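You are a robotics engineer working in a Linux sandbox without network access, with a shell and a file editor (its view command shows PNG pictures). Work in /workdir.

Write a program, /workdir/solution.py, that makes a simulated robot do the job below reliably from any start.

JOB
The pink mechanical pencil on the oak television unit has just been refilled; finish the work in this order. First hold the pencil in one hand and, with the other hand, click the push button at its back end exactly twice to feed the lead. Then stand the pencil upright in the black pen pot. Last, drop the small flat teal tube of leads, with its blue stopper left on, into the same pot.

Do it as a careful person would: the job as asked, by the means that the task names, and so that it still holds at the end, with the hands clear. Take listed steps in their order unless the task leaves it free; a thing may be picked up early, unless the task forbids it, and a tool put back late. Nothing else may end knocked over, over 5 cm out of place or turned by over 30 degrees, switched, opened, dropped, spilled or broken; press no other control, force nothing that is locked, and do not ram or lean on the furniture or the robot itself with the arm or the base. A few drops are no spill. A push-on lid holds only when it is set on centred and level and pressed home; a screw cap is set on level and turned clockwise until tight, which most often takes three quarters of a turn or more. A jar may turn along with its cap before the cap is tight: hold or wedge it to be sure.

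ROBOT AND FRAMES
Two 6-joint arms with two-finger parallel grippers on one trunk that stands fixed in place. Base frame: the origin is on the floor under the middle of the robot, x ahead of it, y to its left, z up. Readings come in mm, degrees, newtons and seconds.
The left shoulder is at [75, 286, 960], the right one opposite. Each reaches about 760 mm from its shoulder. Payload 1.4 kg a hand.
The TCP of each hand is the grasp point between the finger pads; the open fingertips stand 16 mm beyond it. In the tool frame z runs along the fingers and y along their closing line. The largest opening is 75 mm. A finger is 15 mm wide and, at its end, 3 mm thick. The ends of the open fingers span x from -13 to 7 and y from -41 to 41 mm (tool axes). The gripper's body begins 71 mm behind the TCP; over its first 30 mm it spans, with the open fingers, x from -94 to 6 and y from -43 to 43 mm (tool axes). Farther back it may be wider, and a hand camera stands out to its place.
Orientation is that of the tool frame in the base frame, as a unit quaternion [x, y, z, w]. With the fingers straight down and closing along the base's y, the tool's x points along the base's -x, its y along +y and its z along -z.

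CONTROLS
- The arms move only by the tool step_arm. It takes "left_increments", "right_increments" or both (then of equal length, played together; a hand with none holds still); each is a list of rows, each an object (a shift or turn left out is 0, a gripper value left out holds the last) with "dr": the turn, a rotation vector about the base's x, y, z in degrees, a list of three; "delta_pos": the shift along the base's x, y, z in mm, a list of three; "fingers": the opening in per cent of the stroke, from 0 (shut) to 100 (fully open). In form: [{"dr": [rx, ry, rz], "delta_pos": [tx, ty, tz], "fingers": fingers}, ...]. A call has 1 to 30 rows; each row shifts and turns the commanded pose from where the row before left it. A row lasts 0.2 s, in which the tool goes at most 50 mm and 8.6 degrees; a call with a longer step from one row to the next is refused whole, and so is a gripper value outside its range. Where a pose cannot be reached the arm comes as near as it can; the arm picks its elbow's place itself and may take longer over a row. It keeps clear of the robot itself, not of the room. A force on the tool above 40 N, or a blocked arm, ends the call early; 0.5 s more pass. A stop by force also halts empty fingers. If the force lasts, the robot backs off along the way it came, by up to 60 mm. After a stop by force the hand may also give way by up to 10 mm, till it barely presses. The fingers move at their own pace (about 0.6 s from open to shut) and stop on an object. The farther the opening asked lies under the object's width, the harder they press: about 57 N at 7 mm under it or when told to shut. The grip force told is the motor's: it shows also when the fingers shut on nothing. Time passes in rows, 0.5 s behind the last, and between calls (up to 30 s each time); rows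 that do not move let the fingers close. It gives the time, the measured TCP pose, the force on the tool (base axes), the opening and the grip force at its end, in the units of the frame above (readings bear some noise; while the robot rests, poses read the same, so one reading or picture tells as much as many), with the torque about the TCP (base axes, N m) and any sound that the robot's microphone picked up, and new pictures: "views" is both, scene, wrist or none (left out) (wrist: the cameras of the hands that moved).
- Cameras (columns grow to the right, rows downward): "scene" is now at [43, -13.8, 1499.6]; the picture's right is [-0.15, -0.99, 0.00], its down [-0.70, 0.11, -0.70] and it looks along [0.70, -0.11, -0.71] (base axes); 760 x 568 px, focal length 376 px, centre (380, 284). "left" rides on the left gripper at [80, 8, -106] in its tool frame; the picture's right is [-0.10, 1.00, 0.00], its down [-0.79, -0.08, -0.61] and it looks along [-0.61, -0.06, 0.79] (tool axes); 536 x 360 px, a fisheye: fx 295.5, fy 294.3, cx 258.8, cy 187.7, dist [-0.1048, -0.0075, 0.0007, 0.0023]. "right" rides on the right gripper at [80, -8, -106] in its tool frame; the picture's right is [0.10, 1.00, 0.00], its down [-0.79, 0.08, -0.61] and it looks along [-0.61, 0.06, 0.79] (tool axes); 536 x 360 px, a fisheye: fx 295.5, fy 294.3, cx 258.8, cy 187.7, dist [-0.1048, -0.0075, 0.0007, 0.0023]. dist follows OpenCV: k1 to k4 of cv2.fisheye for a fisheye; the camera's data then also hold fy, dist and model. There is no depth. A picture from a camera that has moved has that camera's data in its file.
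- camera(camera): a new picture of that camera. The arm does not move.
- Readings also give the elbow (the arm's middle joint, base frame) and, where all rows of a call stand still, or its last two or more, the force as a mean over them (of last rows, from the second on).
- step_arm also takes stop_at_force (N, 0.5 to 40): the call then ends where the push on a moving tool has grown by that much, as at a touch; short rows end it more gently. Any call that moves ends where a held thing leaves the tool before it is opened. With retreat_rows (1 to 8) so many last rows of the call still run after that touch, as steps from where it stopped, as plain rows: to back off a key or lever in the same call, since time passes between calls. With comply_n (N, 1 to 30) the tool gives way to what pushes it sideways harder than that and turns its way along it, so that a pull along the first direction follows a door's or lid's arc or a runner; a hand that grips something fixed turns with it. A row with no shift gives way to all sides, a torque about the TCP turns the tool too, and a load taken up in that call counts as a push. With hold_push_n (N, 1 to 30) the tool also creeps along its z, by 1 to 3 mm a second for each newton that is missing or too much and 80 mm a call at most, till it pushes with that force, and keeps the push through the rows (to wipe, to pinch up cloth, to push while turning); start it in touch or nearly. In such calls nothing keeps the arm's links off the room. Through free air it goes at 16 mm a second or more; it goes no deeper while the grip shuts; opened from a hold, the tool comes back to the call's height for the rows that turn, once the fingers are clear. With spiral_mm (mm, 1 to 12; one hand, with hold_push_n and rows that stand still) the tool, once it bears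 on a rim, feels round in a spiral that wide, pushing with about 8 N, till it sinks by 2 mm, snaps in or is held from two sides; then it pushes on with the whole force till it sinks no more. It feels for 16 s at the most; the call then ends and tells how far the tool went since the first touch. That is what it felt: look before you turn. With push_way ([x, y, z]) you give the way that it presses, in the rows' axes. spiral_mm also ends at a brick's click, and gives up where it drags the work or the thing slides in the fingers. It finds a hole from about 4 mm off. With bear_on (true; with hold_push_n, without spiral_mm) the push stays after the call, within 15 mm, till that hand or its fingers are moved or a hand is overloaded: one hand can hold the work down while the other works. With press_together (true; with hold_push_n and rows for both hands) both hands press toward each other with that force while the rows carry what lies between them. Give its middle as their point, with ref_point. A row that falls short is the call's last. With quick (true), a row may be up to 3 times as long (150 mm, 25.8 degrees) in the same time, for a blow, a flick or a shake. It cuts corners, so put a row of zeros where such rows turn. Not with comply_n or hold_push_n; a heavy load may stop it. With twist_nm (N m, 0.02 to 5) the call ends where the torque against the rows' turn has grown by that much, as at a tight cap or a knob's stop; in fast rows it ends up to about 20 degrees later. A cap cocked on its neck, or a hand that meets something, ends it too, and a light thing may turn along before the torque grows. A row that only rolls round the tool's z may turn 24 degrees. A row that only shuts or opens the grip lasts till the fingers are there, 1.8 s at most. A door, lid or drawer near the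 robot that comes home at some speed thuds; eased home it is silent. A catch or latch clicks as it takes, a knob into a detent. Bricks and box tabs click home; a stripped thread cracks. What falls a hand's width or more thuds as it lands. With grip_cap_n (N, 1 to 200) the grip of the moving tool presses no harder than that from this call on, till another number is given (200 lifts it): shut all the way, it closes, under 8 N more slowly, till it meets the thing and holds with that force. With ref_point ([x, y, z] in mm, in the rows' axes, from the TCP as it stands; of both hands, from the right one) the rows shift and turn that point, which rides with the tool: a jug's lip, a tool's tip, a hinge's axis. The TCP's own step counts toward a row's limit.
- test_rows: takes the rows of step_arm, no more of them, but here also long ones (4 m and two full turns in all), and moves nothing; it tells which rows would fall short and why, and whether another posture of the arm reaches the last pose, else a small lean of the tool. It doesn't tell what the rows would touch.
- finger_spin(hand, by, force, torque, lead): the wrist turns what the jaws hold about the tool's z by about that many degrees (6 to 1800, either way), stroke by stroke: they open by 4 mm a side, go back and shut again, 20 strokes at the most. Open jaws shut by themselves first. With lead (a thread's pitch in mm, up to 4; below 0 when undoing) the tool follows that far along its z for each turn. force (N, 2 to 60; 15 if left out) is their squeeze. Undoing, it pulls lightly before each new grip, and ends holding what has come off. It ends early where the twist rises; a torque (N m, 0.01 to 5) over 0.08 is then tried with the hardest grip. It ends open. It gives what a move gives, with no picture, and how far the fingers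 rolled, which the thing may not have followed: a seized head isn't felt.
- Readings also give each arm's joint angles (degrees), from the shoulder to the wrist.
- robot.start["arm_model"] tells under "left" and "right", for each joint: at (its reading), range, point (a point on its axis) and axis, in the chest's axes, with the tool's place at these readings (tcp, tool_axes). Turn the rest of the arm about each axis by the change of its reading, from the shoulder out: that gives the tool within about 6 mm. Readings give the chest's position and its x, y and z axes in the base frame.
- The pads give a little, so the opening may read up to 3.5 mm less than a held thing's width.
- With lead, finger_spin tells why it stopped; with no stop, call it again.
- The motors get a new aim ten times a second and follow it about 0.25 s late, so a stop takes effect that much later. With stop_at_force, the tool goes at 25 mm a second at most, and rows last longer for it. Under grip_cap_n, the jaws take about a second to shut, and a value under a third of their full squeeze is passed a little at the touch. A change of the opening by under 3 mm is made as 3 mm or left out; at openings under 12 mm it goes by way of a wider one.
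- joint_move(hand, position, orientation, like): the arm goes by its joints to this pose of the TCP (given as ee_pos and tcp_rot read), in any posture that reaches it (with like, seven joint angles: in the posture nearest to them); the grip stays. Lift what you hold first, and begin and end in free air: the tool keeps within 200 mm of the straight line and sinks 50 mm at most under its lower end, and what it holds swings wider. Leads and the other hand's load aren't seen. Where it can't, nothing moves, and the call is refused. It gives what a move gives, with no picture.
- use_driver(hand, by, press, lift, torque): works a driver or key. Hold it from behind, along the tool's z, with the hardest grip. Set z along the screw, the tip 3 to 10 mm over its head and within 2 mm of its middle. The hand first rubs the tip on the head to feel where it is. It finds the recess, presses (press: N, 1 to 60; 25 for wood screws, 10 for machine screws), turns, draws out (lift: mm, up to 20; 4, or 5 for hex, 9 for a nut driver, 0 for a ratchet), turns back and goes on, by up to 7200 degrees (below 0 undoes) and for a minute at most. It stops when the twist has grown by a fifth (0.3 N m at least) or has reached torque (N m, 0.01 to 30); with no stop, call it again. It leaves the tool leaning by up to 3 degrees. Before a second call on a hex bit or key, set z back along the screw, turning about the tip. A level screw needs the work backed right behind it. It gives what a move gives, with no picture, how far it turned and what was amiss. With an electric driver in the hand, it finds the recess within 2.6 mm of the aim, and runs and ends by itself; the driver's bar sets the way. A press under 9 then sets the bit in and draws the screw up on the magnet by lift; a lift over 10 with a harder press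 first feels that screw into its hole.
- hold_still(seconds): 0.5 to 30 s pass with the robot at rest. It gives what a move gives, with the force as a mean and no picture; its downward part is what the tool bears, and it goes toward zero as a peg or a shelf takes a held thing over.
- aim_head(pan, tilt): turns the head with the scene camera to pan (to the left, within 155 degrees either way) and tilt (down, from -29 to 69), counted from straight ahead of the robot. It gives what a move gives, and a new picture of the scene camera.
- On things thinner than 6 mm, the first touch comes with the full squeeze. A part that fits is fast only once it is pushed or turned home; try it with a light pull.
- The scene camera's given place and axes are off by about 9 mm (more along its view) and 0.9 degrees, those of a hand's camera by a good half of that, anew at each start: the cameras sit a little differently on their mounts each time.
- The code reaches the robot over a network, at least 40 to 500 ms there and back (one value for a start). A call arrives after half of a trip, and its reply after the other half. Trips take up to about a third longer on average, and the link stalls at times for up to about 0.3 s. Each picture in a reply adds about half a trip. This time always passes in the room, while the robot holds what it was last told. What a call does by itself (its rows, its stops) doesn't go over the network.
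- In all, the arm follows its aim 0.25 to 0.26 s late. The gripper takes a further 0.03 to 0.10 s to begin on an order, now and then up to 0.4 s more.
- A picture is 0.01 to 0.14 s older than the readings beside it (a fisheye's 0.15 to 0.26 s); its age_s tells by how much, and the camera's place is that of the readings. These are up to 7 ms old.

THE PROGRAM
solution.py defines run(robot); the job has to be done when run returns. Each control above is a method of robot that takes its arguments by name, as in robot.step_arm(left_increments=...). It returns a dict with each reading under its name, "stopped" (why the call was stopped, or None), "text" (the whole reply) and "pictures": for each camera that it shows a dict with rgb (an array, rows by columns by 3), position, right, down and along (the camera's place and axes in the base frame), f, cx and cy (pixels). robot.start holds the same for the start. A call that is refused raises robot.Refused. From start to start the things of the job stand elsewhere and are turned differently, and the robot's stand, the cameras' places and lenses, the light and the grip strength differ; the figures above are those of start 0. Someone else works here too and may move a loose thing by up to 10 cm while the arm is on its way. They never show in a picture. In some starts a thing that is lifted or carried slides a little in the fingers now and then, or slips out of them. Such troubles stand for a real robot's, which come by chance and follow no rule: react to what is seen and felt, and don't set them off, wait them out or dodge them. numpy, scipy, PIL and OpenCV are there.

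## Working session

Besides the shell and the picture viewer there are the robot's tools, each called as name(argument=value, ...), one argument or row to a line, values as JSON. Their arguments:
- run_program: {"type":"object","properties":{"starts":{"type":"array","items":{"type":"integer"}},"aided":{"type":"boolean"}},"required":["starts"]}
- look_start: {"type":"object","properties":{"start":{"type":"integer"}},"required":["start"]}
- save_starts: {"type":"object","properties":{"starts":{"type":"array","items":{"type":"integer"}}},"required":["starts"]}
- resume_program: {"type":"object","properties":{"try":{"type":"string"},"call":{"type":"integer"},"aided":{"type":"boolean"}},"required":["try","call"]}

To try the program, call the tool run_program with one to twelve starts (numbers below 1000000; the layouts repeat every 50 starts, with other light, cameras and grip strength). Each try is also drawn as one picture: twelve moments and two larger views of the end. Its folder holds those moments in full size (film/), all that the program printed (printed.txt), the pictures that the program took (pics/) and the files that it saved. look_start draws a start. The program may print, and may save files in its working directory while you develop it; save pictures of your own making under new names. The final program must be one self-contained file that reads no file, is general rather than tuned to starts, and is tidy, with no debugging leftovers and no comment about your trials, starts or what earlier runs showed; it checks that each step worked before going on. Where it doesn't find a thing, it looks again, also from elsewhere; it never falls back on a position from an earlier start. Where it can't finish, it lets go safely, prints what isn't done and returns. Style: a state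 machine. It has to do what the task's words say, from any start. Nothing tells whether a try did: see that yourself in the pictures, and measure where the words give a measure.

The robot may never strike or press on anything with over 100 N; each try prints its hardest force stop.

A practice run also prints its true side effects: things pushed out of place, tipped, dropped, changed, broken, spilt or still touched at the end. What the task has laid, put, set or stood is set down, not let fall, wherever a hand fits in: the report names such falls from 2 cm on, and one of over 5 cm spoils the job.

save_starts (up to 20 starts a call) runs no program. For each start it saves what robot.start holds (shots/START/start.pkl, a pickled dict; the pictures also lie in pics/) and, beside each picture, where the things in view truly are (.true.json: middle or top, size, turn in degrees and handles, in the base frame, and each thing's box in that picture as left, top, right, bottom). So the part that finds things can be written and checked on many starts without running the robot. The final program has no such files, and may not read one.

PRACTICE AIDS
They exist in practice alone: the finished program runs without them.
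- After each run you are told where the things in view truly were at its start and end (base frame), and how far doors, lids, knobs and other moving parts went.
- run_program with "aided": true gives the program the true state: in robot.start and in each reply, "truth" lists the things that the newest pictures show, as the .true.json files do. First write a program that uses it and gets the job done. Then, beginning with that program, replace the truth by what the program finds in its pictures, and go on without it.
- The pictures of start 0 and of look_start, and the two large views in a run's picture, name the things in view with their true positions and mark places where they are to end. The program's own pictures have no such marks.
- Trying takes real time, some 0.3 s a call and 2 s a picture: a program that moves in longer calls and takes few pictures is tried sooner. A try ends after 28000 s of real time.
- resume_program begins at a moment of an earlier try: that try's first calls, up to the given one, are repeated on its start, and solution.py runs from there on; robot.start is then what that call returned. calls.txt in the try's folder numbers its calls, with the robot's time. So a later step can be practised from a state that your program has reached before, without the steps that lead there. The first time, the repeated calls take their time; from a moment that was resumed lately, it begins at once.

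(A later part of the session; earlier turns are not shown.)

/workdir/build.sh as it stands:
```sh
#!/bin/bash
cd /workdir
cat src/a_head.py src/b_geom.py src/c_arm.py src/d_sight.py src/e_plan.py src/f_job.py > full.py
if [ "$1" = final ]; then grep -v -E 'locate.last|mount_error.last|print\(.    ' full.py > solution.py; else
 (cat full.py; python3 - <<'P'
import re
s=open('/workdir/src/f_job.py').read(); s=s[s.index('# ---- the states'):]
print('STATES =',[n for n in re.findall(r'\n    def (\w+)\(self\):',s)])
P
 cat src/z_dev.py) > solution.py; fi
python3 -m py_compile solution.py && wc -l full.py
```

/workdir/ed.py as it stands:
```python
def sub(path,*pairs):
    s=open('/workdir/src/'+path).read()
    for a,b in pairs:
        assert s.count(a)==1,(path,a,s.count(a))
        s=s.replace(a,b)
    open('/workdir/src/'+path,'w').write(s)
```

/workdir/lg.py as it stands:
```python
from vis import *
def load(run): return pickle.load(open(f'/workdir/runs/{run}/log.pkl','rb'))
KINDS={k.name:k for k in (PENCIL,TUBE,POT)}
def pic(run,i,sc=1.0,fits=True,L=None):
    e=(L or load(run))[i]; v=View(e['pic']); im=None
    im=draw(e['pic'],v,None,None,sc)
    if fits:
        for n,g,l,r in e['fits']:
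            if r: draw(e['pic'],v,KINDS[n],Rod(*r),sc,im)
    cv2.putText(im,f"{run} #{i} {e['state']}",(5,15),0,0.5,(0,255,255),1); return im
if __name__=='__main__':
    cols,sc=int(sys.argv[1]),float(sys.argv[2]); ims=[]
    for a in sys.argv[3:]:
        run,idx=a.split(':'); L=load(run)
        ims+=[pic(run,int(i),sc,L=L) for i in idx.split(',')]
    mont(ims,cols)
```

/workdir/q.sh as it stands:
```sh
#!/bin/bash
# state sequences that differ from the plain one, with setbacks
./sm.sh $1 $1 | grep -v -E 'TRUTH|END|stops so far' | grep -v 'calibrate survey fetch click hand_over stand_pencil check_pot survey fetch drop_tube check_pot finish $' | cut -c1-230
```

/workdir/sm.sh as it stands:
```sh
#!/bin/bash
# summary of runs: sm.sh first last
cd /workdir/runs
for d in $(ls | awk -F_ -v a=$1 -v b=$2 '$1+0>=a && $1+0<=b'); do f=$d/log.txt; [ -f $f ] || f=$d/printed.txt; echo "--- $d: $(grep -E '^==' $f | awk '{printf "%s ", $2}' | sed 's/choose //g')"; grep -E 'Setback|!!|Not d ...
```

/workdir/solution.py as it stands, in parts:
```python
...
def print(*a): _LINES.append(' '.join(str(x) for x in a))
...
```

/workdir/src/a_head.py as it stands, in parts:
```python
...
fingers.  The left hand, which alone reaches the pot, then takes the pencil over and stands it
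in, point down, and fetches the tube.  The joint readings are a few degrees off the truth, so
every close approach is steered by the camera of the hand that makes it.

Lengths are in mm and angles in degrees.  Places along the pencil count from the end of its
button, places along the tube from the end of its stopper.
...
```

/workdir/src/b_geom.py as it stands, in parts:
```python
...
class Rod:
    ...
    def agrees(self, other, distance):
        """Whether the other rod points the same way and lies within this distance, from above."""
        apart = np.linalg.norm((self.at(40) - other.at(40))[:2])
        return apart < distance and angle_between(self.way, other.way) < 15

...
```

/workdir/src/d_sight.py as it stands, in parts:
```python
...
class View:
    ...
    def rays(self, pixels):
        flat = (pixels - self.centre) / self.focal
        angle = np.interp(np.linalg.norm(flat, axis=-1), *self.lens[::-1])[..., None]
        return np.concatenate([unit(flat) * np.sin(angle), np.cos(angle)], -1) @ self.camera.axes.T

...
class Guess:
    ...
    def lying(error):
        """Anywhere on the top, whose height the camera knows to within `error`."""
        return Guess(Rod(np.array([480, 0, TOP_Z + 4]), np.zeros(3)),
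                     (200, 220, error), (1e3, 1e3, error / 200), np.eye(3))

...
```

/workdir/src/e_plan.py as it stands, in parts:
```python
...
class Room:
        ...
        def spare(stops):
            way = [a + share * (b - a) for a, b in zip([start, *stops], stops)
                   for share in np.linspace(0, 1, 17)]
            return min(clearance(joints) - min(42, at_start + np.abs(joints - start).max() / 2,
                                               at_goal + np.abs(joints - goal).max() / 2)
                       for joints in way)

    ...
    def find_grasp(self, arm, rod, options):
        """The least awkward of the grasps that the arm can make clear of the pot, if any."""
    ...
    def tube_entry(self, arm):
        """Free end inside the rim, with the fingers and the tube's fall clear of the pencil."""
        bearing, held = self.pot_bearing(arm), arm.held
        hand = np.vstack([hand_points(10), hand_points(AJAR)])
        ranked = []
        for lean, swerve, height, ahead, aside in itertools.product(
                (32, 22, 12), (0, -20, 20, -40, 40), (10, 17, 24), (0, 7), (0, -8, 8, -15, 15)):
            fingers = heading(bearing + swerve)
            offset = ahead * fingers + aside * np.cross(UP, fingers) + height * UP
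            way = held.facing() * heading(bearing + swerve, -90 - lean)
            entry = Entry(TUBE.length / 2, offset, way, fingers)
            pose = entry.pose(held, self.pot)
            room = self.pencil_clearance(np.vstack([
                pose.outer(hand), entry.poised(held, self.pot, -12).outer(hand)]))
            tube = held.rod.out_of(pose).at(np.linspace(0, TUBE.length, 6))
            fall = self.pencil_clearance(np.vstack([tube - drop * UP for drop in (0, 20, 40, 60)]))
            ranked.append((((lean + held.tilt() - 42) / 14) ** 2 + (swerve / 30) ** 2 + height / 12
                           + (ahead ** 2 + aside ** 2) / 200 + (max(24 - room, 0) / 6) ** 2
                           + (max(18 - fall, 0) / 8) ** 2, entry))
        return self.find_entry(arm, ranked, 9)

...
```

run_program(
  starts=[213,208,216,219,204,206,215,222,236,231,212],
  aided=true,
)

```text
start 213: the program ran to its end; ended at 489 s after 238 calls; force stops 0; side effects: none; picture: runs/037_start213/film.png
truly, at the start (base frame, mm): mechanical pencil middle [450.0, -61.0, 716.0], turned 0.0 degrees; pen pot middle [513.0, 303.0, 759.0], turned 22.0 degrees; lead tube middle [450.0, 115.0, 713.0], turned 0.0 degrees; lead tube cap middle [450.0, 80.0, 713.0], turned 0.0 degrees
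truly, at the end (base frame, mm): mechanical pencil middle [518.0, 306.0, 764.0], turned 159.0 degrees; pink pencil button middle [537.0, 340.0, 820.0], slid to -0.0 (shut 0.0, open 3.0); pen pot middle [524.0, 305.0, 759.0], turned 26.0 degrees; lead tube middle [543.0, 300.0, 752.0], turned -67.0 degrees; top grey drawer middle [421.0, 740.0, 549.0], slid to 0.0 (shut 0.0, open 400.0)
truly, parts that move: top grey drawer slides from 0 (shut) to 400 (open) mm: 0 at the start, 0 to 0 on the way, 0 at the end; pink pencil button slides from 0 (shut) to 3 (open) mm: -0 at the start, -0 to 3 on the way, -0 at the end; wood door turns from 0 (shut) to 100 (open) degrees: 0 at the start, 0 to 0 on the way, 0 at the end
Setback-plan stand_pencil pencil 1
Setback: the pencil slipped out of the left hand.
The job is done.
END t 488.6 click click thud

start 208: the program ran to its end; ended at 531 s after 246 calls; force stops 0; side effects: none; picture: runs/037_start208/film.png
truly, at the start (base frame, mm): mechanical pencil middle [550.0, -111.0, 716.0], turned 0.0 degrees; pen pot middle [639.0, 108.0, 759.0], turned 123.0 degrees; lead tube middle [550.0, 64.0, 713.0], turned 0.0 degrees
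truly, at the end (base frame, mm): mechanical pencil middle [644.0, 84.0, 764.0], turned -176.0 degrees; pink pencil button middle [646.0, 123.0, 820.0], slid to -0.0 (shut 0.0, open 3.0); pen pot middle [643.0, 85.0, 759.0], turned 111.0 degrees; lead tube middle [636.0, 67.0, 752.0], turned -105.0 degrees; pen middle [450.0, 800.0, 715.0], turned -90.0 degrees; pen middle [550.0, 800.0, 715.0], turned -90.0 degrees; top grey drawer middle [521.0, 690.0, 549.0], slid to 0.0 (shut 0.0, open 400.0)
truly, parts that move: top grey drawer slides from 0 (shut) to 400 (open) mm: 0 at the start, 0 to 0 on the way, 0 at the end; pink pencil button slides from 0 (shut) to 3 (open) mm: -0 at the start, -0 to 3 on the way, -0 at the end; wood door turns from 0 (shut) to 100 (open) degrees: 0 at the start, 0 to 0 on the way, 0 at the end
Setback-plan stand_pencil pencil 1
Setback: the pencil slipped out of the left hand.
Setback: the pencil does not show in the left hand.
Setback: the hand finds no way to bring the tube of leads into the pot.
Setback: the hand finds no way to bring the tube of leads into the pot.
The job is done.
END t 531.3 click click thud, thud, thud

start 216: the program ran to its end; ended at 484 s after 224 calls; force stops 0; side effects: none; picture: runs/037_start216/film.png
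truly, at the start (base frame, mm): mechanical pencil middle [500.0, -111.0, 716.0], turned 0.0 degrees; pen pot middle [624.0, 244.0, 759.0], turned -65.0 degrees; lead tube middle [500.0, 64.0, 713.0], turned 0.0 degrees
truly, at the end (base frame, mm): mechanical pencil middle [631.0, 272.0, 774.0], turned 5.0 degrees; pink pencil button middle [627.0, 284.0, 841.0], slid to -0.0 (shut 0.0, open 3.0); pen pot middle [626.0, 247.0, 759.0], turned -66.0 degrees; lead tube middle [628.0, 247.0, 734.0], turned -102.0 degrees; pen middle [400.0, 800.0, 715.0], turned -90.0 degrees; pen middle [500.0, 800.0, 715.0], turned -90.0 degrees; lead tube cap middle [598.0, 253.0, 719.0], turned -103.0 degrees; top grey drawer middle [471.0, 690.0, 549.0], slid to 0.0 (shut 0.0, open 400.0)
truly, parts that move: top grey drawer slides from 0 (shut) to 400 (open) mm: 0 at the start, 0 to 0 on the way, 0 at the end; pink pencil button slides from 0 (shut) to 3 (open) mm: -0 at the start, -0 to 3 on the way, -0 at the end; wood door turns from 0 (shut) to 100 (open) degrees: 0 at the start, 0 to 0 on the way, 0 at the end
Setback-plan stand_pencil pencil 1
Setback: the pencil slipped out of the left hand.
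The job is done.
END t 483.4 click click thud, thud

start 219: the program ran to its end; ended at 510 s after 224 calls; force stops 0; side effects: none; picture: runs/037_start219/film.png
truly, at the start (base frame, mm): mechanical pencil middle [550.0, -61.0, 716.0], turned 0.0 degrees; pen pot middle [645.0, 209.0, 759.0], turned 137.0 degrees; lead tube middle [550.0, 114.0, 713.0], turned 0.0 degrees
truly, at the end (base frame, mm): mechanical pencil middle [646.0, 213.0, 763.0], turned -72.0 degrees; pen pot middle [647.0, 212.0, 759.0], turned 138.0 degrees; lead tube middle [661.0, 216.0, 749.0], turned -98.0 degrees; lead tube cap middle [644.0, 227.0, 722.0], turned -98.0 degrees; pen middle [550.0, 850.0, 715.0], turned -90.0 degrees; top grey drawer middle [521.0, 740.0, 549.0], slid to 0.0 (shut 0.0, open 400.0)
truly, parts that move: top grey drawer slides from 0 (shut) to 400 (open) mm: 0 at the start, 0 to 0 on the way, 0 at the end; pink pencil button slides from 0 (shut) to 3 (open) mm: -0 at the start, -0 to 3 on the way, -0 at the end; wood door turns from 0 (shut) to 100 (open) degrees: 0 at the start, 0 to 0 on the way, 0 at the end
Setback-plan stand_pencil pencil 1
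Setback: the pencil slipped out of the left hand.
The job is done.
END t 510.2 click click thud

start 204: the program ran to its end; ended at 327 s after 169 calls; force stops 0; side effects: none; picture: runs/037_start204/film.png
truly, at the start (base frame, mm): mechanical pencil middle [550.0, -61.0, 716.0], turned 0.0 degrees; pen pot middle [682.0, 286.0, 759.0], turned 52.0 degrees; lead tube middle [550.0, 114.0, 713.0], turned 0.0 degrees
truly, at the end (base frame, mm): mechanical pencil middle [677.0, 294.0, 765.0], turned -137.0 degrees; pen pot middle [683.0, 288.0, 759.0], turned 51.0 degrees; lead tube middle [682.0, 286.0, 732.0], turned 118.0 degrees; pen middle [550.0, 850.0, 715.0], turned -90.0 degrees; top grey drawer middle [521.0, 740.0, 549.0], slid to 0.0 (shut 0.0, open 400.0)
truly, parts that move: top grey drawer slides from 0 (shut) to 400 (open) mm: 0 at the start, 0 to 0 on the way, 0 at the end; pink pencil button slides from 0 (shut) to 3 (open) mm: -0 at the start, -0 to 3 on the way, -0 at the end; wood door turns from 0 (shut) to 100 (open) degrees: 0 at the start, 0 to 0 on the way, 0 at the end
Setback-plan drop_tube tube of leads 0
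Setback: the tube of leads slipped out of the left hand.
The job is done.
END t 326.7 click click thud

start 206: the program ran to its end; ended at 377 s after 177 calls; force stops 0; side effects: none; picture: runs/037_start206/film.png
truly, at the start (base frame, mm): mechanical pencil middle [550.0, -111.0, 716.0], turned 0.0 degrees; pen pot middle [637.0, 151.0, 759.0], turned -175.0 degrees; lead tube middle [550.0, 64.0, 713.0], turned 0.0 degrees
truly, at the end (base frame, mm): mechanical pencil middle [648.0, 177.0, 773.0], turned 131.0 degrees; pink pencil button middle [657.0, 188.0, 840.0], slid to -0.0 (shut 0.0, open 3.0); pen pot middle [638.0, 155.0, 759.0], turned -175.0 degrees; lead tube middle [644.0, 140.0, 747.0], turned 60.0 degrees; pen middle [450.0, 800.0, 715.0], turned -90.0 degrees; pen middle [550.0, 800.0, 715.0], turned -90.0 degrees; top grey drawer middle [521.0, 690.0, 549.0], slid to 0.0 (shut 0.0, open 400.0); lead tube cap middle [658.0, 133.0, 778.0], turned 60.0 degrees
truly, parts that move: top grey drawer slides from 0 (shut) to 400 (open) mm: 0 at the start, 0 to 0 on the way, 0 at the end; pink pencil button slides from 0 (shut) to 3 (open) mm: -0 at the start, -0 to 3 on the way, -0 at the end; wood door turns from 0 (shut) to 100 (open) degrees: 0 at the start, 0 to 0 on the way, 0 at the end
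Setback-plan drop_tube tube of leads 0
Setback: the tube of leads slipped out of the left hand.
The job is done.
END t 377.0 click click

start 215: the program ran to its end; ended at 271 s after 120 calls; force stops 0; side effects: none; picture: runs/037_start215/film.png
truly, at the start (base frame, mm): mechanical pencil middle [450.0, -111.0, 716.0], turned 0.0 degrees; pen pot middle [570.0, 195.0, 759.0], turned -76.0 degrees; lead tube middle [450.0, 64.0, 713.0], turned 0.0 degrees
truly, at the end (base frame, mm): mechanical pencil middle [570.0, 194.0, 763.0], turned 151.0 degrees; pink pencil button middle [580.0, 232.0, 819.0], slid to -0.0 (shut 0.0, open 3.0); pen pot middle [570.0, 195.0, 759.0], turned -76.0 degrees; lead tube middle [561.0, 177.0, 748.0], turned -76.0 degrees; pen middle [450.0, 800.0, 715.0], turned -90.0 degrees; top grey drawer middle [421.0, 690.0, 549.0], slid to 0.0 (shut 0.0, open 400.0); lead tube cap middle [541.0, 187.0, 722.0], turned -76.0 degrees
truly, parts that move: top grey drawer slides from 0 (shut) to 400 (open) mm: 0 at the start, 0 to 0 on the way, 0 at the end; pink pencil button slides from 0 (shut) to 3 (open) mm: -0 at the start, -0 to 3 on the way, -0 at the end; wood door turns from 0 (shut) to 100 (open) degrees: 0 at the start, 0 to 0 on the way, 0 at the end
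Setback-plan stand_pencil pencil 3
Setback: the pencil slipped out of the left hand.
The job is done.
END t 270.4 click click thud

start 222: the program ran to its end; ended at 393 s after 172 calls; force stops 0; side effects: none; picture: runs/037_start222/film.png
truly, at the start (base frame, mm): mechanical pencil middle [500.0, -61.0, 716.0], turned 0.0 degrees; pen pot middle [657.0, 284.0, 759.0], turned 32.0 degrees; lead tube middle [500.0, 114.0, 713.0], turned 0.0 degrees; lead tube cap middle [500.0, 80.0, 713.0], turned 0.0 degrees
truly, at the end (base frame, mm): mechanical pencil middle [659.0, 312.0, 773.0], turned 169.0 degrees; pink pencil button middle [660.0, 327.0, 839.0], slid to -0.0 (shut 0.0, open 3.0); pen pot middle [660.0, 288.0, 759.0], turned 31.0 degrees; lead tube middle [660.0, 286.0, 731.0], turned -134.0 degrees; lead tube cap middle [637.0, 308.0, 744.0], turned -134.0 degrees; pen middle [500.0, 850.0, 715.0], turned -90.0 degrees; top grey drawer middle [471.0, 740.0, 549.0], slid to 0.0 (shut 0.0, open 400.0)
truly, parts that move: top grey drawer slides from 0 (shut) to 400 (open) mm: 0 at the start, 0 to 0 on the way, 0 at the end; pink pencil button slides from 0 (shut) to 3 (open) mm: -0 at the start, -0 to 3 on the way, -0 at the end; wood door turns from 0 (shut) to 100 (open) degrees: 0 at the start, 0 to 0 on the way, 0 at the end
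Setback-plan drop_tube tube of leads 1
Setback: the tube of leads slipped out of the left hand.
The job is done.
END t 392.3 click click thud

start 236: the program ran to its end; ended at 424 s after 206 calls; force stops 0; side effects: none; picture: runs/037_start236/film.png
truly, at the start (base frame, mm): mechanical pencil middle [450.0, -161.0, 716.0], turned 0.0 degrees; pen pot middle [512.0, 204.0, 759.0], turned 91.0 degrees; lead tube middle [450.0, 14.0, 713.0], turned 0.0 degrees
truly, at the end (base frame, mm): mechanical pencil middle [531.0, 228.0, 774.0], turned 141.0 degrees; pink pencil button middle [540.0, 236.0, 841.0], slid to -0.0 (shut 0.0, open 3.0); pen pot middle [520.0, 205.0, 759.0], turned 93.0 degrees; lead tube middle [522.0, 204.0, 734.0], turned 67.0 degrees; pen middle [450.0, 750.0, 715.0], turned -90.0 degrees; pen middle [350.0, 750.0, 715.0], turned -90.0 degrees; lead tube cap middle [494.0, 216.0, 719.0], turned 67.0 degrees; top grey drawer middle [421.0, 640.0, 549.0], slid to 0.0 (shut 0.0, open 400.0); television middle [826.0, 637.0, 1012.0], turned -90.0 degrees
truly, parts that move: top grey drawer slides from 0 (shut) to 400 (open) mm: 0 at the start, 0 to 0 on the way, 0 at the end; pink pencil button slides from 0 (shut) to 3 (open) mm: -0 at the start, -0 to 3 on the way, -0 at the end; wood door turns from 0 (shut) to 100 (open) degrees: 0 at the start, 0 to 0 on the way, 0 at the end
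Setback-plan drop_tube tube of leads 1
Setback: the tube of leads slipped out of the left hand.
The job is done.
END t 424.0 click click thud

start 231: the program ran to its end; ended at 412 s after 211 calls; force stops 0; side effects: none; picture: runs/037_start231/film.png
truly, at the start (base frame, mm): mechanical pencil middle [550.0, -161.0, 716.0], turned 0.0 degrees; pen pot middle [619.0, 155.0, 759.0], turned 80.0 degrees; lead tube middle [550.0, 14.0, 713.0], turned 0.0 degrees
truly, at the end (base frame, mm): mechanical pencil middle [631.0, 182.0, 773.0], turned 142.0 degrees; pink pencil button middle [640.0, 195.0, 839.0], slid to -0.0 (shut 0.0, open 3.0); pen pot middle [622.0, 161.0, 759.0], turned 76.0 degrees; lead tube middle [631.0, 152.0, 748.0], turned -103.0 degrees; pen middle [450.0, 750.0, 715.0], turned -90.0 degrees; pen middle [550.0, 750.0, 715.0], turned -90.0 degrees; top grey drawer middle [521.0, 640.0, 549.0], slid to 0.0 (shut 0.0, open 400.0); lead tube cap middle [612.0, 157.0, 720.0], turned -103.0 degrees; eraser middle [600.0, 880.0, 716.0], turned -75.0 degrees
truly, parts that move: top grey drawer slides from 0 (shut) to 400 (open) mm: 0 at the start, 0 to 0 on the way, 0 at the end; pink pencil button slides from 0 (shut) to 3 (open) mm: -0 at the start, -0 to 3 on the way, -0 at the end; wood door turns from 0 (shut) to 100 (open) degrees: 0 at the start, 0 to 0 on the way, 0 at the end
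Setback-plan click pencil 0
Setback: the pencil slipped out of the right hand.
The job is done.
END t 411.8 thud click click

start 212: the program ran to its end; ended at 357 s after 163 calls; force stops 0; side effects: none; picture: runs/037_start212/film.png
truly, at the start (base frame, mm): mechanical pencil middle [500.0, -61.0, 716.0], turned 0.0 degrees; pen pot middle [604.0, 278.0, 759.0], turned -4.0 degrees; lead tube middle [500.0, 114.0, 713.0], turned 0.0 degrees
truly, at the end (base frame, mm): mechanical pencil middle [612.0, 302.0, 773.0], turned 149.0 degrees; pink pencil button middle [611.0, 316.0, 840.0], slid to -0.0 (shut 0.0, open 3.0); pen pot middle [607.0, 278.0, 759.0], turned -4.0 degrees; lead tube middle [609.0, 278.0, 732.0], turned -79.0 degrees; lead tube cap middle [578.0, 272.0, 719.0], turned -79.0 degrees; pen middle [500.0, 850.0, 715.0], turned -90.0 degrees; top grey drawer middle [471.0, 740.0, 549.0], slid to 0.0 (shut 0.0, open 400.0)
truly, parts that move: top grey drawer slides from 0 (shut) to 400 (open) mm: 0 at the start, 0 to 0 on the way, 0 at the end; pink pencil button slides from 0 (shut) to 3 (open) mm: -0 at the start, -0 to 3 on the way, -0 at the end; wood door turns from 0 (shut) to 100 (open) degrees: 0 at the start, 0 to 0 on the way, 0 at the end
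Setback-plan hand_over pencil 0
Setback: the pencil slipped out of the right hand.
The job is done.
END t 357.0 click click thud
```

```bash
cd /workdir && ./q.sh 37; grep -n -E '^==|Setback|find_entry|find_grasp|see#.*(pen pot|tube|pencil)' runs/037_start208/log.txt | cut -c1-210 | tail -75
```

```text
--- 037_start204: calibrate survey fetch click hand_over stand_pencil check_pot survey fetch drop_tube recover survey fetch drop_tube check_pot finish 
Setback-plan drop_tube tube of leads 0
   !! heard: thud
Setback: the tube of leads slipped out of the left hand.
--- 037_start206: calibrate survey fetch click hand_over stand_pencil check_pot survey fetch drop_tube recover survey fetch drop_tube check_pot finish 
Setback-plan drop_tube tube of leads 0
Setback: the tube of leads slipped out of the left hand.
--- 037_start208: calibrate survey fetch click hand_over stand_pencil recover survey fetch recover survey put_back survey fetch hand_over stand_pencil check_pot survey fetch drop_tube recover survey drop_tube recover survey drop_t
Setback-plan stand_pencil pencil 1
   !! heard: thud, thud, thud
Setback: the pencil slipped out of the left hand.
Setback: the pencil does not show in the left hand.
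Setback: the hand finds no way to bring the tube of leads into the pot.
Setback: the hand finds no way to bring the tube of leads into the pot.
--- 037_start212: calibrate survey fetch click hand_over recover survey fetch hand_over stand_pencil check_pot survey fetch drop_tube check_pot finish 
Setback-plan hand_over pencil 0
   !! heard: thud
Setback: the pencil slipped out of the right hand.
--- 037_start213: calibrate survey fetch click hand_over stand_pencil recover survey fetch put_back survey fetch hand_over stand_pencil check_pot survey fetch drop_tube check_pot finish 
Setback-plan stand_pencil pencil 1
   !! heard: thud
Setback: the pencil slipped out of the left hand.
--- 037_start215: calibrate survey fetch click hand_over stand_pencil recover survey fetch drop_tube check_pot finish 
Setback-plan stand_pencil pencil 3
   !! heard: thud
Setback: the pencil slipped out of the left hand.
--- 037_start216: calibrate survey fetch click hand_over stand_pencil recover survey fetch put_back survey fetch hand_over stand_pencil check_pot survey fetch drop_tube check_pot finish 
Setback-plan stand_pencil pencil 1
   !! heard: thud, thud
Setback: the pencil slipped out of the left hand.
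--- 037_start219: calibrate survey fetch click hand_over stand_pencil recover survey fetch put_back survey fetch hand_over stand_pencil check_pot survey fetch drop_tube check_pot finish 
Setback-plan stand_pencil pencil 1
   !! heard: thud
Setback: the pencil slipped out of the left hand.
--- 037_start222: calibrate survey fetch click hand_over stand_pencil check_pot survey fetch drop_tube recover survey fetch drop_tube check_pot finish 
Setback-plan drop_tube tube of leads 1
   !! heard: thud
Setback: the tube of leads slipped out of the left hand.
--- 037_start231: calibrate survey fetch click recover survey fetch click hand_over stand_pencil check_pot survey fetch put_back survey fetch drop_tube check_pot finish 
Setback-plan click pencil 0
   !! heard: thud
Setback: the pencil slipped out of the right hand.
--- 037_start236: calibrate survey fetch click hand_over stand_pencil check_pot survey fetch drop_tube recover survey fetch put_back survey fetch drop_tube check_pot finish 
Setback-plan drop_tube tube of leads 1
   !! heard: thud
Setback: the tube of leads slipped out of the left hand.
132:    see#28 scene tube of leads [30 12 12 12 12 11] end [552.6  21.4 713.3] way [  3 100   0] err [ 4.  -3.2  0.2]
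133:== choose t=234.6 clicks 2
134:== put_back t=234.6 clicks 2
135:  find_grasp -> {'mark': 72, 'facing': -1, 'yaw': 0, 'tilt': -10, 'roll': 0}
146:== survey t=259.5 clicks 2
148:    see#29 scene pen pot [42 42 42 42 42 42] end [649.6  72.8 805.6] way [   1    0 -100] err [ 5.2 -5.  -2.4]
149:    see#29 scene pencil [28 23 23 16 16 16] end [397.7 -55.7 713.6] way [48 88  0] err [ 3.3 -1.4 -1.7]
150:    see#29 scene tube of leads [31 12 12 12 12 11] end [551.7  21.3 713.3] way [  5 100   0] err [ 3.7 -3.2  0.2]
151:== choose t=269.1 clicks 2
152:== fetch t=269.1 clicks 2
153:  find_grasp -> {'mark': 72, 'facing': -1, 'yaw': 0, 'tilt': -10, 'roll': 0}
155:    see#30 scene pen pot [21 12 12 10  9  8] NONE
156:    see#31 right pencil [70 70 47 47 38 38] end [396.8 -44.6 719.2] way [45 89  1] err [ 0.3 10.9  4.6] tool [70.6  4.  96.6] [-98   3  18]
157:  find_grasp -> {'mark': 72, 'facing': -1, 'yaw': 0, 'tilt': -10, 'roll': 0}
159:    see#32 right pencil [71 71 50 39 37 37] end [393.4 -45.6 718.8] way [46 89  0] err [-3.   9.8  4.2] tool [73.6  2.6 23.3] [-99   0  16]
165:    see#33 right pencil [69 69 69 69 47 47] end [392.3 -45.5 717.2] way [46 89  1] err [-3.9  9.7  3.3] tool [67.8  1.4  1. ] [-99   0  15]
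175:    see#34 right pencil [65 65 65 43 43 43] end [410.6 -34.7 778.5] way [45 89 10] err [-3.5  9.6  5.2] tool [72.1  0.3 -1.1] [-99   0  17]
176:== choose t=309.3 clicks 2
177:== hand_over t=309.3 clicks 2
178:    see#35 scene pen pot [15 15 10 10  9  9] NONE
180:    see#36 right pencil [54 54 54 54 54 38] end [447.   18.4 881.8] way [ 51 -72 -48] err [-0.5  5.4  3.5] tool [71.1 -0.9  0.2] [-99   0  16]
184:    see#37 left pencil [66 66 66 66 66 66] end [460.5  19.1 867.1] way [ 46 -71 -53] err [  9.5   6.4 -15.9] tool [-12.5  18.   92.6] [71  7 70]
186:    see#38 left pencil [70 70 70 70 70 42] end [459.   16.3 868.9] way [ 46 -71 -52] err [  8.2   3.6 -14. ] tool [-13.1   1.3  34.7] [68  1 73]
188:    see#39 left pencil [78 77 77 77 77 46] end [459.1  15.1 870.8] way [ 47 -71 -53] err [  7.9   3.  -12.2] tool [-13.3   1.5 -10.1] [67  2 74]
192:    see#40 left pencil [81 81 81 81 81 50] end [457.6  14.1 871.8] way [ 48 -70 -53] err [  6.9   2.7 -11.9] tool [-12.6  -1.2 -11.4] [67  2 74]
194:== stand_pencil t=356.9 clicks 2
197:    see#41 left pencil [86 86 86 86 86 52] end [550.6 109.  914.7] way [-14   6 -99] err [ 1.9  3.5 -6.4] tool [-14.1  -0.5  -7.1] [69  1 72]
198:    see#41 left pen pot [64 64 64 64 35 35] end [643.9  83.  795.6] way [  -1    4 -100] err [ -1.7   7.  -12.3] tool [-24.1  10.2 145.7] [60  4 80]
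199:  find_entry -> {'mark': 139, 'offset': array([ -4.6,  19.1, -94. ]), 'way': array([-0.1, -0.2, -1. ]), 'fingers': array([ 1., -0.,  0.])}
203:    see#42 left pencil [86 86 86 86 86 53] end [650.1 109.4 962.2] way [ -4 -19 -98] err [ 2.7  2.9 -7.3] tool [-14.1  -0.2  -7.7] [69  1 72]
204:  find_entry -> {'mark': 139, 'offset': array([ -4.6,  19.1, -94. ]), 'way': array([-0.1, -0.2, -1. ]), 'fingers': array([ 1., -0.,  0.])}
206:    see#43 left pen pot [29 29 29 29 29 29] end [644.7  83.5 799.9] way [  -3    3 -100] err [-1.8  7.2 -8. ] tool [70.5 -4.5 82. ] [66 22 71]
214:== check_pot t=396.9 clicks 2
216:    see#44 left pen pot [74 74 74 74 43 43] end [641.3  86.8 795.7] way [  -2    4 -100] err [ -2.8   3.8 -12.2] tool [-40.    2.4 138.9] [59  4 81]
217:    see#44 left pencil [66 66 66 66 66 66] end [641.2 130.4 820. ] way [ -3 -53 -85] err [ -5.2   5.2 -10.2] tool [-41.3  43.1 110.1] [ 35 -50  79]
220:== survey t=399.1 clicks 2
222:    see#45 scene pen pot [39 39 39 39 39  8] end [646.8  79.6 805.7] way [   1    0 -100] err [ 4.2 -5.2 -2.3]
223:    see#45 scene tube of leads [30 11 11 11 11 11] end [552.5  21.4 713.3] way [  4 100   0] err [ 3.9 -3.1  0.2]
224:== choose t=406.3 clicks 2
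225:== fetch t=406.3 clicks 2
226:  find_grasp -> {'mark': 53, 'facing': -1, 'yaw': 0, 'tilt': 34, 'roll': 5}
228:    see#46 scene pen pot [39 39 13 11 11  8] end [646.5  79.6 806.1] way [   1    1 -100] err [ 3.9 -4.8 -1.9]
229:    see#47 left tube of leads [86 86 86 86 46 45] end [546.1  20.6 703.6] way [  4 100   1] err [-2.5 -4.  -9. ] tool [ 36.5  13.9 122.6] [-82   0 -57]
230:  find_grasp -> {'mark': 53, 'facing': -1, 'yaw': 0, 'tilt': 34, 'roll': 5}
232:    see#48 left tube of leads [87 87 87 49 47 47] end [548.4  21.6 706.5] way [  3 100   1] err [-0.5 -2.9 -6. ] tool [23.4 -0.2 66.3] [-82   0 -57]
239:    see#49 left tube of leads [84 84 84 84 84 84] end [550.1  22.6 706.2] way [  2 100   4] err [ 1.  -1.9 -5.2] tool [36.6 -1.  46.7] [-79   0 -61]
249:    see#50 left tube of leads [60 60 60 60 59 59] end [570.9  17.8 766.3] way [-3 97 24] err [ 0.8 -3.9 -4.2] tool [31.2  0.1 52.7] [-62   0 -78]
250:== choose t=442.2 clicks 2
251:== drop_tube t=442.2 clicks 2
254:    see#51 left tube of leads [68 68 68 68 68 68] end [535.  120.8 834.9] way [18 -7 98] err [-1.8  5.2 -5.4] tool [37.4 -0.2 48.2] [-72   0 -69]
255:    see#51 left pen pot [67 67 67 67 38 38] end [643.4  90.  795.2] way [  -3    5 -100] err [ -1.2   7.5 -12.7] tool [-32.3   8.7 144.9] [61  4 79]
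256:Setback: the hand finds no way to bring the tube of leads into the pot.
257:== recover t=454.6 clicks 2
260:== survey t=462.4 clicks 2
263:    see#52 scene pen pot [38 38 38 38 38 38] end [646.8  79.6 805.7] way [   1    1 -100] err [ 4.3 -5.1 -2.3]
264:== choose t=471.4 clicks 2
265:== drop_tube t=471.4 clicks 2
267:    see#53 left tube of leads [68 68 68 68 68 68] end [535.9 117.6 833.6] way [19 -7 98] err [-1.7  2.7 -5.7] tool [37.4 -0.1 48.3] [-73   0 -69]
268:    see#53 left pen pot [67 67 67 66 39 39] end [642.1  88.3 795.7] way [  -3    5 -100] err [ -2.2   5.5 -12.2] tool [-30.7   9.9 142.3] [61  3 79]
269:Setback: the hand finds no way to bring the tube of leads into the pot.
270:== recover t=478.3 clicks 2
273:== survey t=486.4 clicks 2
276:    see#54 scene pen pot [39 39 39 39 39 39] end [646.9  79.6 805.7] way [   1    0 -100] err [ 4.4 -5.2 -2.3]
277:== choose t=495.4 clicks 2
278:== drop_tube t=495.4 clicks 2
280:    see#55 left tube of leads [69 69 69 69 69 69] end [540.1 117.3 836. ] way [24 -9 97] err [-0.5  1.7 -5.8] tool [37.9 -0.2 47.6] [-77   0 -63]
281:    see#55 left pen pot [66 66 66 66 66 40] end [642.8  87.  795.8] way [  -4    6 -100] err [ -2.1   4.9 -12. ] tool [-25.3   7.6 142.7] [63  4 78]
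282:  find_entry -> {'mark': 37.5, 'offset': array([ -9.7, -11.5,  17. ]), 'way': array([ 0.2, -0.1,  1. ]), 'fingers': array([ 0.8, -0.6,  0. ])}
284:    see#56 left tube of leads [69 69 69 69 69 69] end [640.2  84.6 821.1] way [ 16 -12  98] err [ 3.6  1.7 -6.2] tool [37.6 -0.7 48.7] [-77   1 -64]
285:  find_entry -> {'mark': 37.5, 'offset': array([ -9.7, -11.5,  17. ]), 'way': array([ 0.2, -0.1,  1. ]), 'fingers': array([ 0.8, -0.6,  0. ])}
287:    see#57 left pen pot [54 54 54 54 54 35] end [645.7  87.8 803.3] way [  -3    3 -100] err [ 1.2  4.5 -4.7] tool [24.   5.4 35.6] [66  1 75]
292:== check_pot t=523.2 clicks 2
294:    see#58 left pen pot [68 68 68 67 37 32] end [639.9  90.  797.9] way [  -3    3 -100] err [ -4.3   6.5 -10.1] tool [-23.9  -3.2 140.5] [51  0 86]
295:    see#58 left pencil [33 33 30 30 27 25] end [644.5 135.  823.2] way [ -6 -53 -85] err [-4.5 10.  -7. ] tool [-10.8  32.1 104.9] [ 12 -42  90]
298:== finish t=525.3 clicks 2
```

View /workdir/runs/037_start208/film.png

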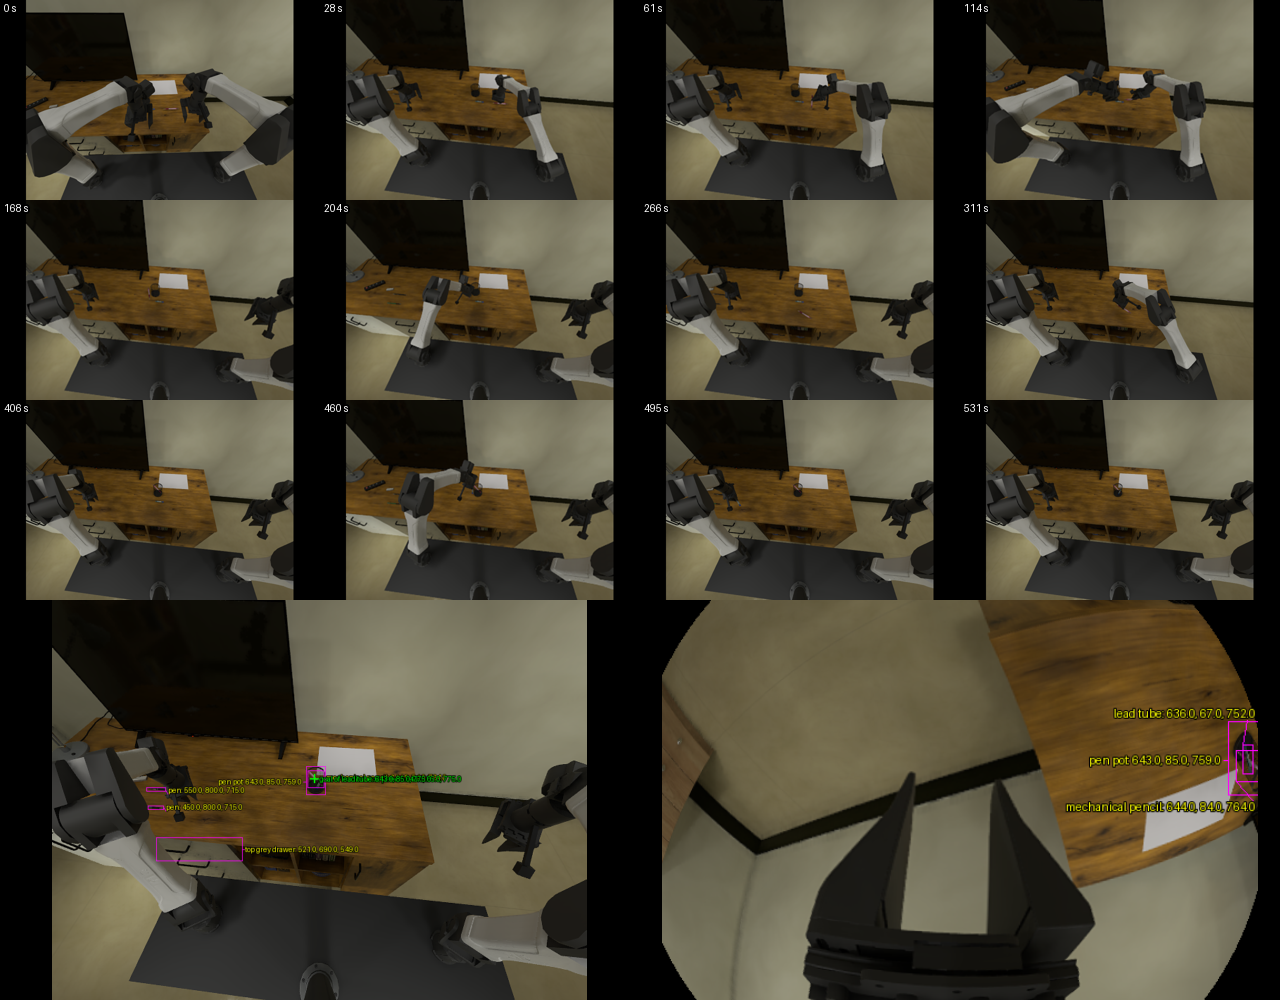

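```bash
cd /workdir && python3 - <<'P'
from ed import sub
sub('e_plan.py',("""                (32, 22, 12), (0, -20, 20, -40, 40), (10, 17, 24), (0, 7), (0, -8, 8, -15, 15)):""",
"""                (32, 22, 12, 2), (0, -20, 20, -40, 40), (10, 17, 24), (0, 7), (0, -8, 8, -15, 15)):"""))
P
cat lean.py; python3 lean.py 32 37 2>&1 | cut -c1-200 | tail -70
```

```text
from lg import *
import glob,os
def f(v): return '('+','.join(str(int(round(x))) for x in v)+')'
for run in sorted(os.path.basename(d) for a in sys.argv[1:] for d in glob.glob(f'/workdir/runs/{a}*')):
    try: L=load(run)
    except Exception: continue
    rows=[]
    for i,e in enumerate(L):
        if e['state'] in('stand_pencil','check_pot','drop_tube') and 'pink pencil button' in e['truth']:
            T=e['truth']; p=T['mechanical pencil']; pot=np.array(T['pen pot']['centre']); b=np.array(T['pink pencil button']['handles'][0],float); c=np.array(p['centre'],float); w=unit(c-b)
            tip=b+139*w
            if np.linalg.norm((tip-pot)[:2])<60: rows.append((e['state'],f"{p.get('tilt')} btn{f((b-pot)[:2])} tip{f(tip-pot+[0,0,49])}",pot))
    a=[r for r in rows if r[0]=='stand_pencil']; b=[r for r in rows if r[0]!='stand_pencil']
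    if a and b: print(run,a[-1][1],'|',b[0][1],'|',b[-1][1],'pot moved',f((b[-1][2]-a[-1][2])[:2]))
```

```bash
cd /workdir && python3 lean.py 032 033 035 036 037 2>&1 | cut -c1-200 | tail -70; cat lg.py
```

```text
032_start317 10 btn(21,33) tip(2,17,86) | 9 btn(22,33) tip(4,15,5) | 9 btn(22,33) tip(4,15,5) pot moved (1,1)
032_start324 8 btn(7,34) tip(2,15,82) | 35 btn(-44,-7) tip(35,4,5) | 35 btn(-44,-7) tip(35,-3,5) pot moved (0,0)
032_start367 10 btn(20,34) tip(1,16,87) | 10 btn(25,29) tip(6,15,5) | 10 btn(24,30) tip(6,14,5) pot moved (2,0)
032_start381 14 btn(16,42) tip(-1,12,88) | 15 btn(15,39) tip(1,8,5) | 14 btn(15,39) tip(1,8,5) pot moved (5,4)
032_start383 8 btn(-1,36) tip(-6,17,87) | 9 btn(3,39) tip(1,16,5) | 9 btn(3,39) tip(1,16,5) pot moved (1,-1)
032_start391 13 btn(10,47) tip(-1,17,89) | 14 btn(11,41) tip(2,8,5) | 13 btn(11,40) tip(4,8,5) pot moved (4,5)
032_start406 11 btn(15,38) tip(-2,17,88) | 10 btn(17,36) tip(5,15,5) | 10 btn(17,36) tip(5,15,5) pot moved (3,0)
032_start408 12 btn(9,46) tip(0,20,82) | 12 btn(10,38) tip(7,10,5) | 12 btn(10,38) tip(7,10,5) pot moved (2,3)
033_start422 14 btn(7,46) tip(0,13,81) | 14 btn(5,41) tip(1,8,5) | 14 btn(5,41) tip(1,8,5) pot moved (3,4)
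033_start423 8 btn(7,38) tip(-2,20,82) | 8 btn(8,36) tip(5,19,5) | 8 btn(8,36) tip(5,19,5) pot moved (2,0)
033_start425 8 btn(1,43) tip(-1,22,77) | 9 btn(2,38) tip(6,15,5) | 9 btn(2,38) tip(6,15,5) pot moved (7,0)
033_start426 10 btn(9,38) tip(-2,17,84) | 10 btn(8,37) tip(-1,14,5) | 10 btn(8,37) tip(-1,14,5) pot moved (2,1)
033_start427 11 btn(13,39) tip(-1,16,91) | 11 btn(11,38) tip(0,13,5) | 11 btn(10,38) tip(1,13,5) pot moved (15,-1)
033_start428 9 btn(-2,41) tip(-5,20,85) | 10 btn(-5,38) tip(2,17,5) | 10 btn(-5,38) tip(2,17,5) pot moved (3,1)
033_start429 17 btn(17,43) tip(-2,6,87) | 17 btn(16,40) tip(2,3,5) | 17 btn(16,40) tip(2,3,5) pot moved (6,11)
033_start430 11 btn(13,35) tip(1,11,86) | 11 btn(10,37) tip(3,10,5) | 11 btn(10,37) tip(3,10,5) pot moved (8,1)
033_start432 8 btn(10,35) tip(1,19,79) | 35 btn(-44,-4) tip(35,3,5) | 35 btn(-44,-3) tip(35,2,5) pot moved (1,0)
033_start434 8 btn(-1,29) tip(-6,10,85) | 35 btn(44,3) tip(-35,1,5) | 35 btn(44,3) tip(-35,1,5) pot moved (3,-1)
033_start435 11 btn(10,43) tip(0,19,90) | 11 btn(11,38) tip(2,11,5) | 35 btn(14,42) tip(-24,-28,5) pot moved (1,3)
033_start436 10 btn(15,36) tip(-1,17,87) | 11 btn(23,32) tip(0,14,5) | 11 btn(22,33) tip(1,15,5) pot moved (4,0)
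035_start438 11 btn(1,43) tip(-1,15,76) | 12 btn(3,41) tip(5,11,5) | 12 btn(3,40) tip(5,12,5) pot moved (4,3)
035_start451 13 btn(1,24) tip(-3,-8,82) | 14 btn(3,41) tip(1,8,5) | 14 btn(3,41) tip(1,8,5) pot moved (4,6)
035_start452 10 btn(4,26) tip(-3,3,85) | 10 btn(4,38) tip(0,13,5) | 10 btn(4,38) tip(0,13,5) pot moved (3,1)
035_start453 12 btn(6,31) tip(-1,1,88) | 13 btn(4,40) tip(-1,8,5) | 13 btn(4,40) tip(-1,8,5) pot moved (2,6)
035_start455 12 btn(8,27) tip(-3,-1,86) | 12 btn(14,37) tip(7,9,5) | 12 btn(14,37) tip(7,9,5) pot moved (6,8)
035_start457 15 btn(15,23) tip(-6,-7,91) | 14 btn(16,39) tip(-1,8,6) | 14 btn(16,39) tip(-1,8,6) pot moved (5,5)
035_start459 11 btn(11,32) tip(1,8,90) | 12 btn(8,39) tip(-2,13,5) | 12 btn(8,39) tip(-2,13,5) pot moved (2,1)
035_start460 11 btn(0,27) tip(-4,2,84) | 11 btn(5,39) tip(2,13,5) | 11 btn(5,40) tip(1,13,5) pot moved (0,4)
036_start201 13 btn(4,21) tip(-3,-9,84) | 13 btn(4,40) tip(-1,8,5) | 14 btn(12,40) tip(-2,9,5) pot moved (19,2)
036_start202 10 btn(8,26) tip(1,3,84) | 11 btn(6,39) tip(1,12,5) | 11 btn(6,39) tip(1,12,5) pot moved (6,2)
036_start203 14 btn(11,32) tip(-1,0,92) | 14 btn(8,41) tip(-1,8,5) | 14 btn(8,41) tip(-1,8,5) pot moved (4,8)
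036_start209 11 btn(13,29) tip(-3,6,90) | 11 btn(13,38) tip(-1,14,5) | 11 btn(13,38) tip(-1,14,5) pot moved (2,1)
036_start210 10 btn(-1,27) tip(-5,2,81) | 11 btn(-3,40) tip(-1,12,5) | 11 btn(-3,40) tip(-1,12,5) pot moved (9,2)
036_start211 9 btn(8,28) tip(1,9,79) | 9 btn(11,37) tip(7,16,5) | 9 btn(11,37) tip(7,16,5) pot moved (2,0)
037_start204 13 btn(5,33) tip(-4,3,88) | 13 btn(-3,40) tip(-10,8,5) | 34 btn(33,29) tip(-35,-11,6) pot moved (1,2)
037_start206 12 btn(16,21) tip(-5,0,88) | 12 btn(21,34) tip(2,13,5) | 12 btn(21,34) tip(2,13,5) pot moved (1,4)
037_start208 13 btn(-2,33) tip(-2,3,82) | 35 btn(1,44) tip(1,-35,5) | 35 btn(3,45) tip(0,-35,6) pot moved (-2,7)
037_start212 11 btn(2,31) tip(-2,6,82) | 12 btn(3,40) tip(6,12,5) | 12 btn(3,40) tip(6,12,5) pot moved (3,0)
037_start213 13 btn(10,24) tip(-4,-4,87) | 35 btn(16,41) tip(-22,-29,5) | 35 btn(16,41) tip(-22,-29,5) pot moved (10,2)
037_start216 9 btn(3,36) tip(1,15,85) | 11 btn(1,39) tip(8,14,5) | 11 btn(1,39) tip(8,14,5) pot moved (2,3)
037_start219 11 btn(10,23) tip(-1,0,85) | 35 btn(44,-5) tip(-35,6,4) | 35 btn(44,-5) tip(-35,6,4) pot moved (0,3)
037_start222 13 btn(2,35) tip(-1,5,85) | 13 btn(0,42) tip(-2,10,5) | 13 btn(0,42) tip(-2,10,5) pot moved (3,4)
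037_start231 14 btn(19,25) tip(0,-1,89) | 14 btn(19,36) tip(1,10,5) | 14 btn(19,36) tip(1,10,5) pot moved (3,6)
037_start236 10 btn(15,21) tip(-1,3,86) | 10 btn(22,32) tip(3,16,5) | 10 btn(22,32) tip(3,16,5) pot moved (8,1)
from vis import *
def load(run): return pickle.load(open(f'/workdir/runs/{run}/log.pkl','rb'))
KINDS={k.name:k for k in (PENCIL,TUBE,POT)}
def pic(run,i,sc=1.0,fits=True,L=None):
    e=(L or load(run))[i]; v=View(e['pic']); im=None
    im=draw(e['pic'],v,None,None,sc)
    if fits:
        for n,g,l,r in e['fits']:
            if r: draw(e['pic'],v,KINDS[n],Rod(*r),sc,im)
    cv2.putText(im,f"{run} #{i} {e['state']}",(5,15),0,0.5,(0,255,255),1); return im
if __name__=='__main__':
    cols,sc=int(sys.argv[1]),float(sys.argv[2]); ims=[]
    for a in sys.argv[3:]:
        run,idx=a.split(':'); L=load(run)
        ims+=[pic(run,int(i),sc,L=L) for i in idx.split(',')]
    mont(ims,cols)
```

```bash
cd /workdir && ./build.sh final && awk 'length>100{print FILENAME":"FNR": "length": "$0}' src/[a-f]_*.py; python3 -m pyflakes solution.py 2>&1 | head; python3 - <<'P'
import re,collections
s=open('/workdir/solution.py').read()
names=re.findall(r'def (\w+)|^([A-Z_]+) =|^    ([A-Z_]+) =',s,flags=re.M)
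for t in names:
    n=[x for x in t if x][0]
    if len(re.findall(r'\b'+n+r'\b',s))<2: print('unused',n)
print([l for l in s.split('\n') if 'print' in l])
for n in set(re.findall(r'self\.(\w+)',s)):
    if len(re.findall(r'\.'+n+r'\b',s))<2 and not re.search(r'def '+n+r'\b|^    '+n+r'\b',s,flags=re.M): print('attr once',n)
P
```

```text
1359 full.py
src/b_geom.py:43: 101:     """Tool axes that turn the tool's `own_way` into `way`, with z as near to `fingers` as can be."""
src/c_arm.py:152: 101:             rows += [{"delta_pos": (shift / parts).tolist(), "dr": (twist / parts).tolist()}] * parts
src/d_sight.py:236: 101:         middles = view.camera.place + rays[picks] * depths[:, None] + (kind.length / 2 - mark) * ways
src/e_plan.py:64: 102:         """Whether the work cannot go on from this grasp, so that it only serves to move the thing."""
src/e_plan.py:172: 101:         return next((stops for stops in routes if spare(stops) >= 0), None) or max(routes, key=spare)
src/f_job.py:205: 101:         """The right hand holds the pencil out this way, high enough over the pot; gives its axis."""
src/f_job.py:337: 103:             if seen.agrees(expected, 40) and self.room.find_grasp(arm, self.room.lying[kind], [grasp]):
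python3.13: No module named pyflakes
['                print(f"Setback: {trouble}.")', '        print(f"Not done: {\'; \'.join(missing)}." if missing else "The job is done.")']
```

```bash
cd /workdir && python3 - <<'P'
from ed import sub
sub('a_head.py',("""in, point down, and fetches the tube.  The joint readings are a few degrees off the truth, so
every close approach is steered by the camera of the hand that makes it.
""","""in, point down, and fetches the tube.  The joint readings are a few degrees off the truth, so
every close approach is steered by the camera of the hand that makes it; each of these cameras
is first calibrated on the outline of its own fingers.  Clicks are counted by their sound.
"""))
sub('b_geom.py',('''"""Tool axes that turn the tool's `own_way` into `way`, with z as near to `fingers` as can be."""''',
'''"""Tool axes that turn the tool's `own_way` into `way`, with z nearest to `fingers`."""'''))
sub('c_arm.py',('''            rows += [{"delta_pos": (shift / parts).tolist(), "dr": (twist / parts).tolist()}] * parts
''','''            row = {"delta_pos": (shift / parts).tolist(), "dr": (twist / parts).tolist()}
            rows += [row] * parts
'''))
sub('d_sight.py',('''        middles = view.camera.place + rays[picks] * depths[:, None] + (kind.length / 2 - mark) * ways
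        yield np.hstack([middles, 40 * ways])
''','''        beacons = view.camera.place + rays[picks] * depths[:, None]
        yield np.hstack([beacons + (kind.length / 2 - mark) * ways, 40 * ways])
'''))
sub('e_plan.py',('''"""Whether the work cannot go on from this grasp, so that it only serves to move the thing."""''',
'''"""Whether the work cannot go on from this grasp, which then only moves the thing."""'''),
('''        return next((stops for stops in routes if spare(stops) >= 0), None) or max(routes, key=spare)
''','''        clear = (stops for stops in routes if spare(stops) >= 0)
        return next(clear, None) or max(routes, key=spare)
'''))
sub('f_job.py',('''"""The right hand holds the pencil out this way, high enough over the pot; gives its axis."""''',
'''"""The right hand holds the pencil out this way, clear of the pot; gives its axis."""'''),
('''            if seen.agrees(expected, 40) and self.room.find_grasp(arm, self.room.lying[kind], [grasp]):
''','''            still_suits = self.room.find_grasp(arm, self.room.lying[kind], [grasp])
            if seen.agrees(expected, 40) and still_suits:
'''))
P
./build.sh final && awk 'length>100{print FILENAME":"FNR": "length": "$0}' solution.py; grep -n -i -E 'truth|debug|last\b|open\(|pickle|trial|start [0-9]' solution.py; cp solution.py final_v1.py
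```

```text
1363 full.py
5:in, point down, and fetches the tube.  The joint readings are a few degrees off the truth, so
207:        self.aim = self.joints()        # the joint angles last commanded
442:    def flanks(colour, weight, first, last, radius):
444:        border = np.outer(np.tile(np.linspace(first, last, 6), 2), [1, 0, 0]) + radius * sides
543:    """The nearby peak of a merit, found by sampling ever more narrowly round the best trials."""
546:        trials = random.multivariate_normal(start, spread, 200)
547:        best = trials[np.argsort(-merit(trials))[:30]]
1152:        """Look from several sides, since one thing may hide the other; gives the last view."""
```

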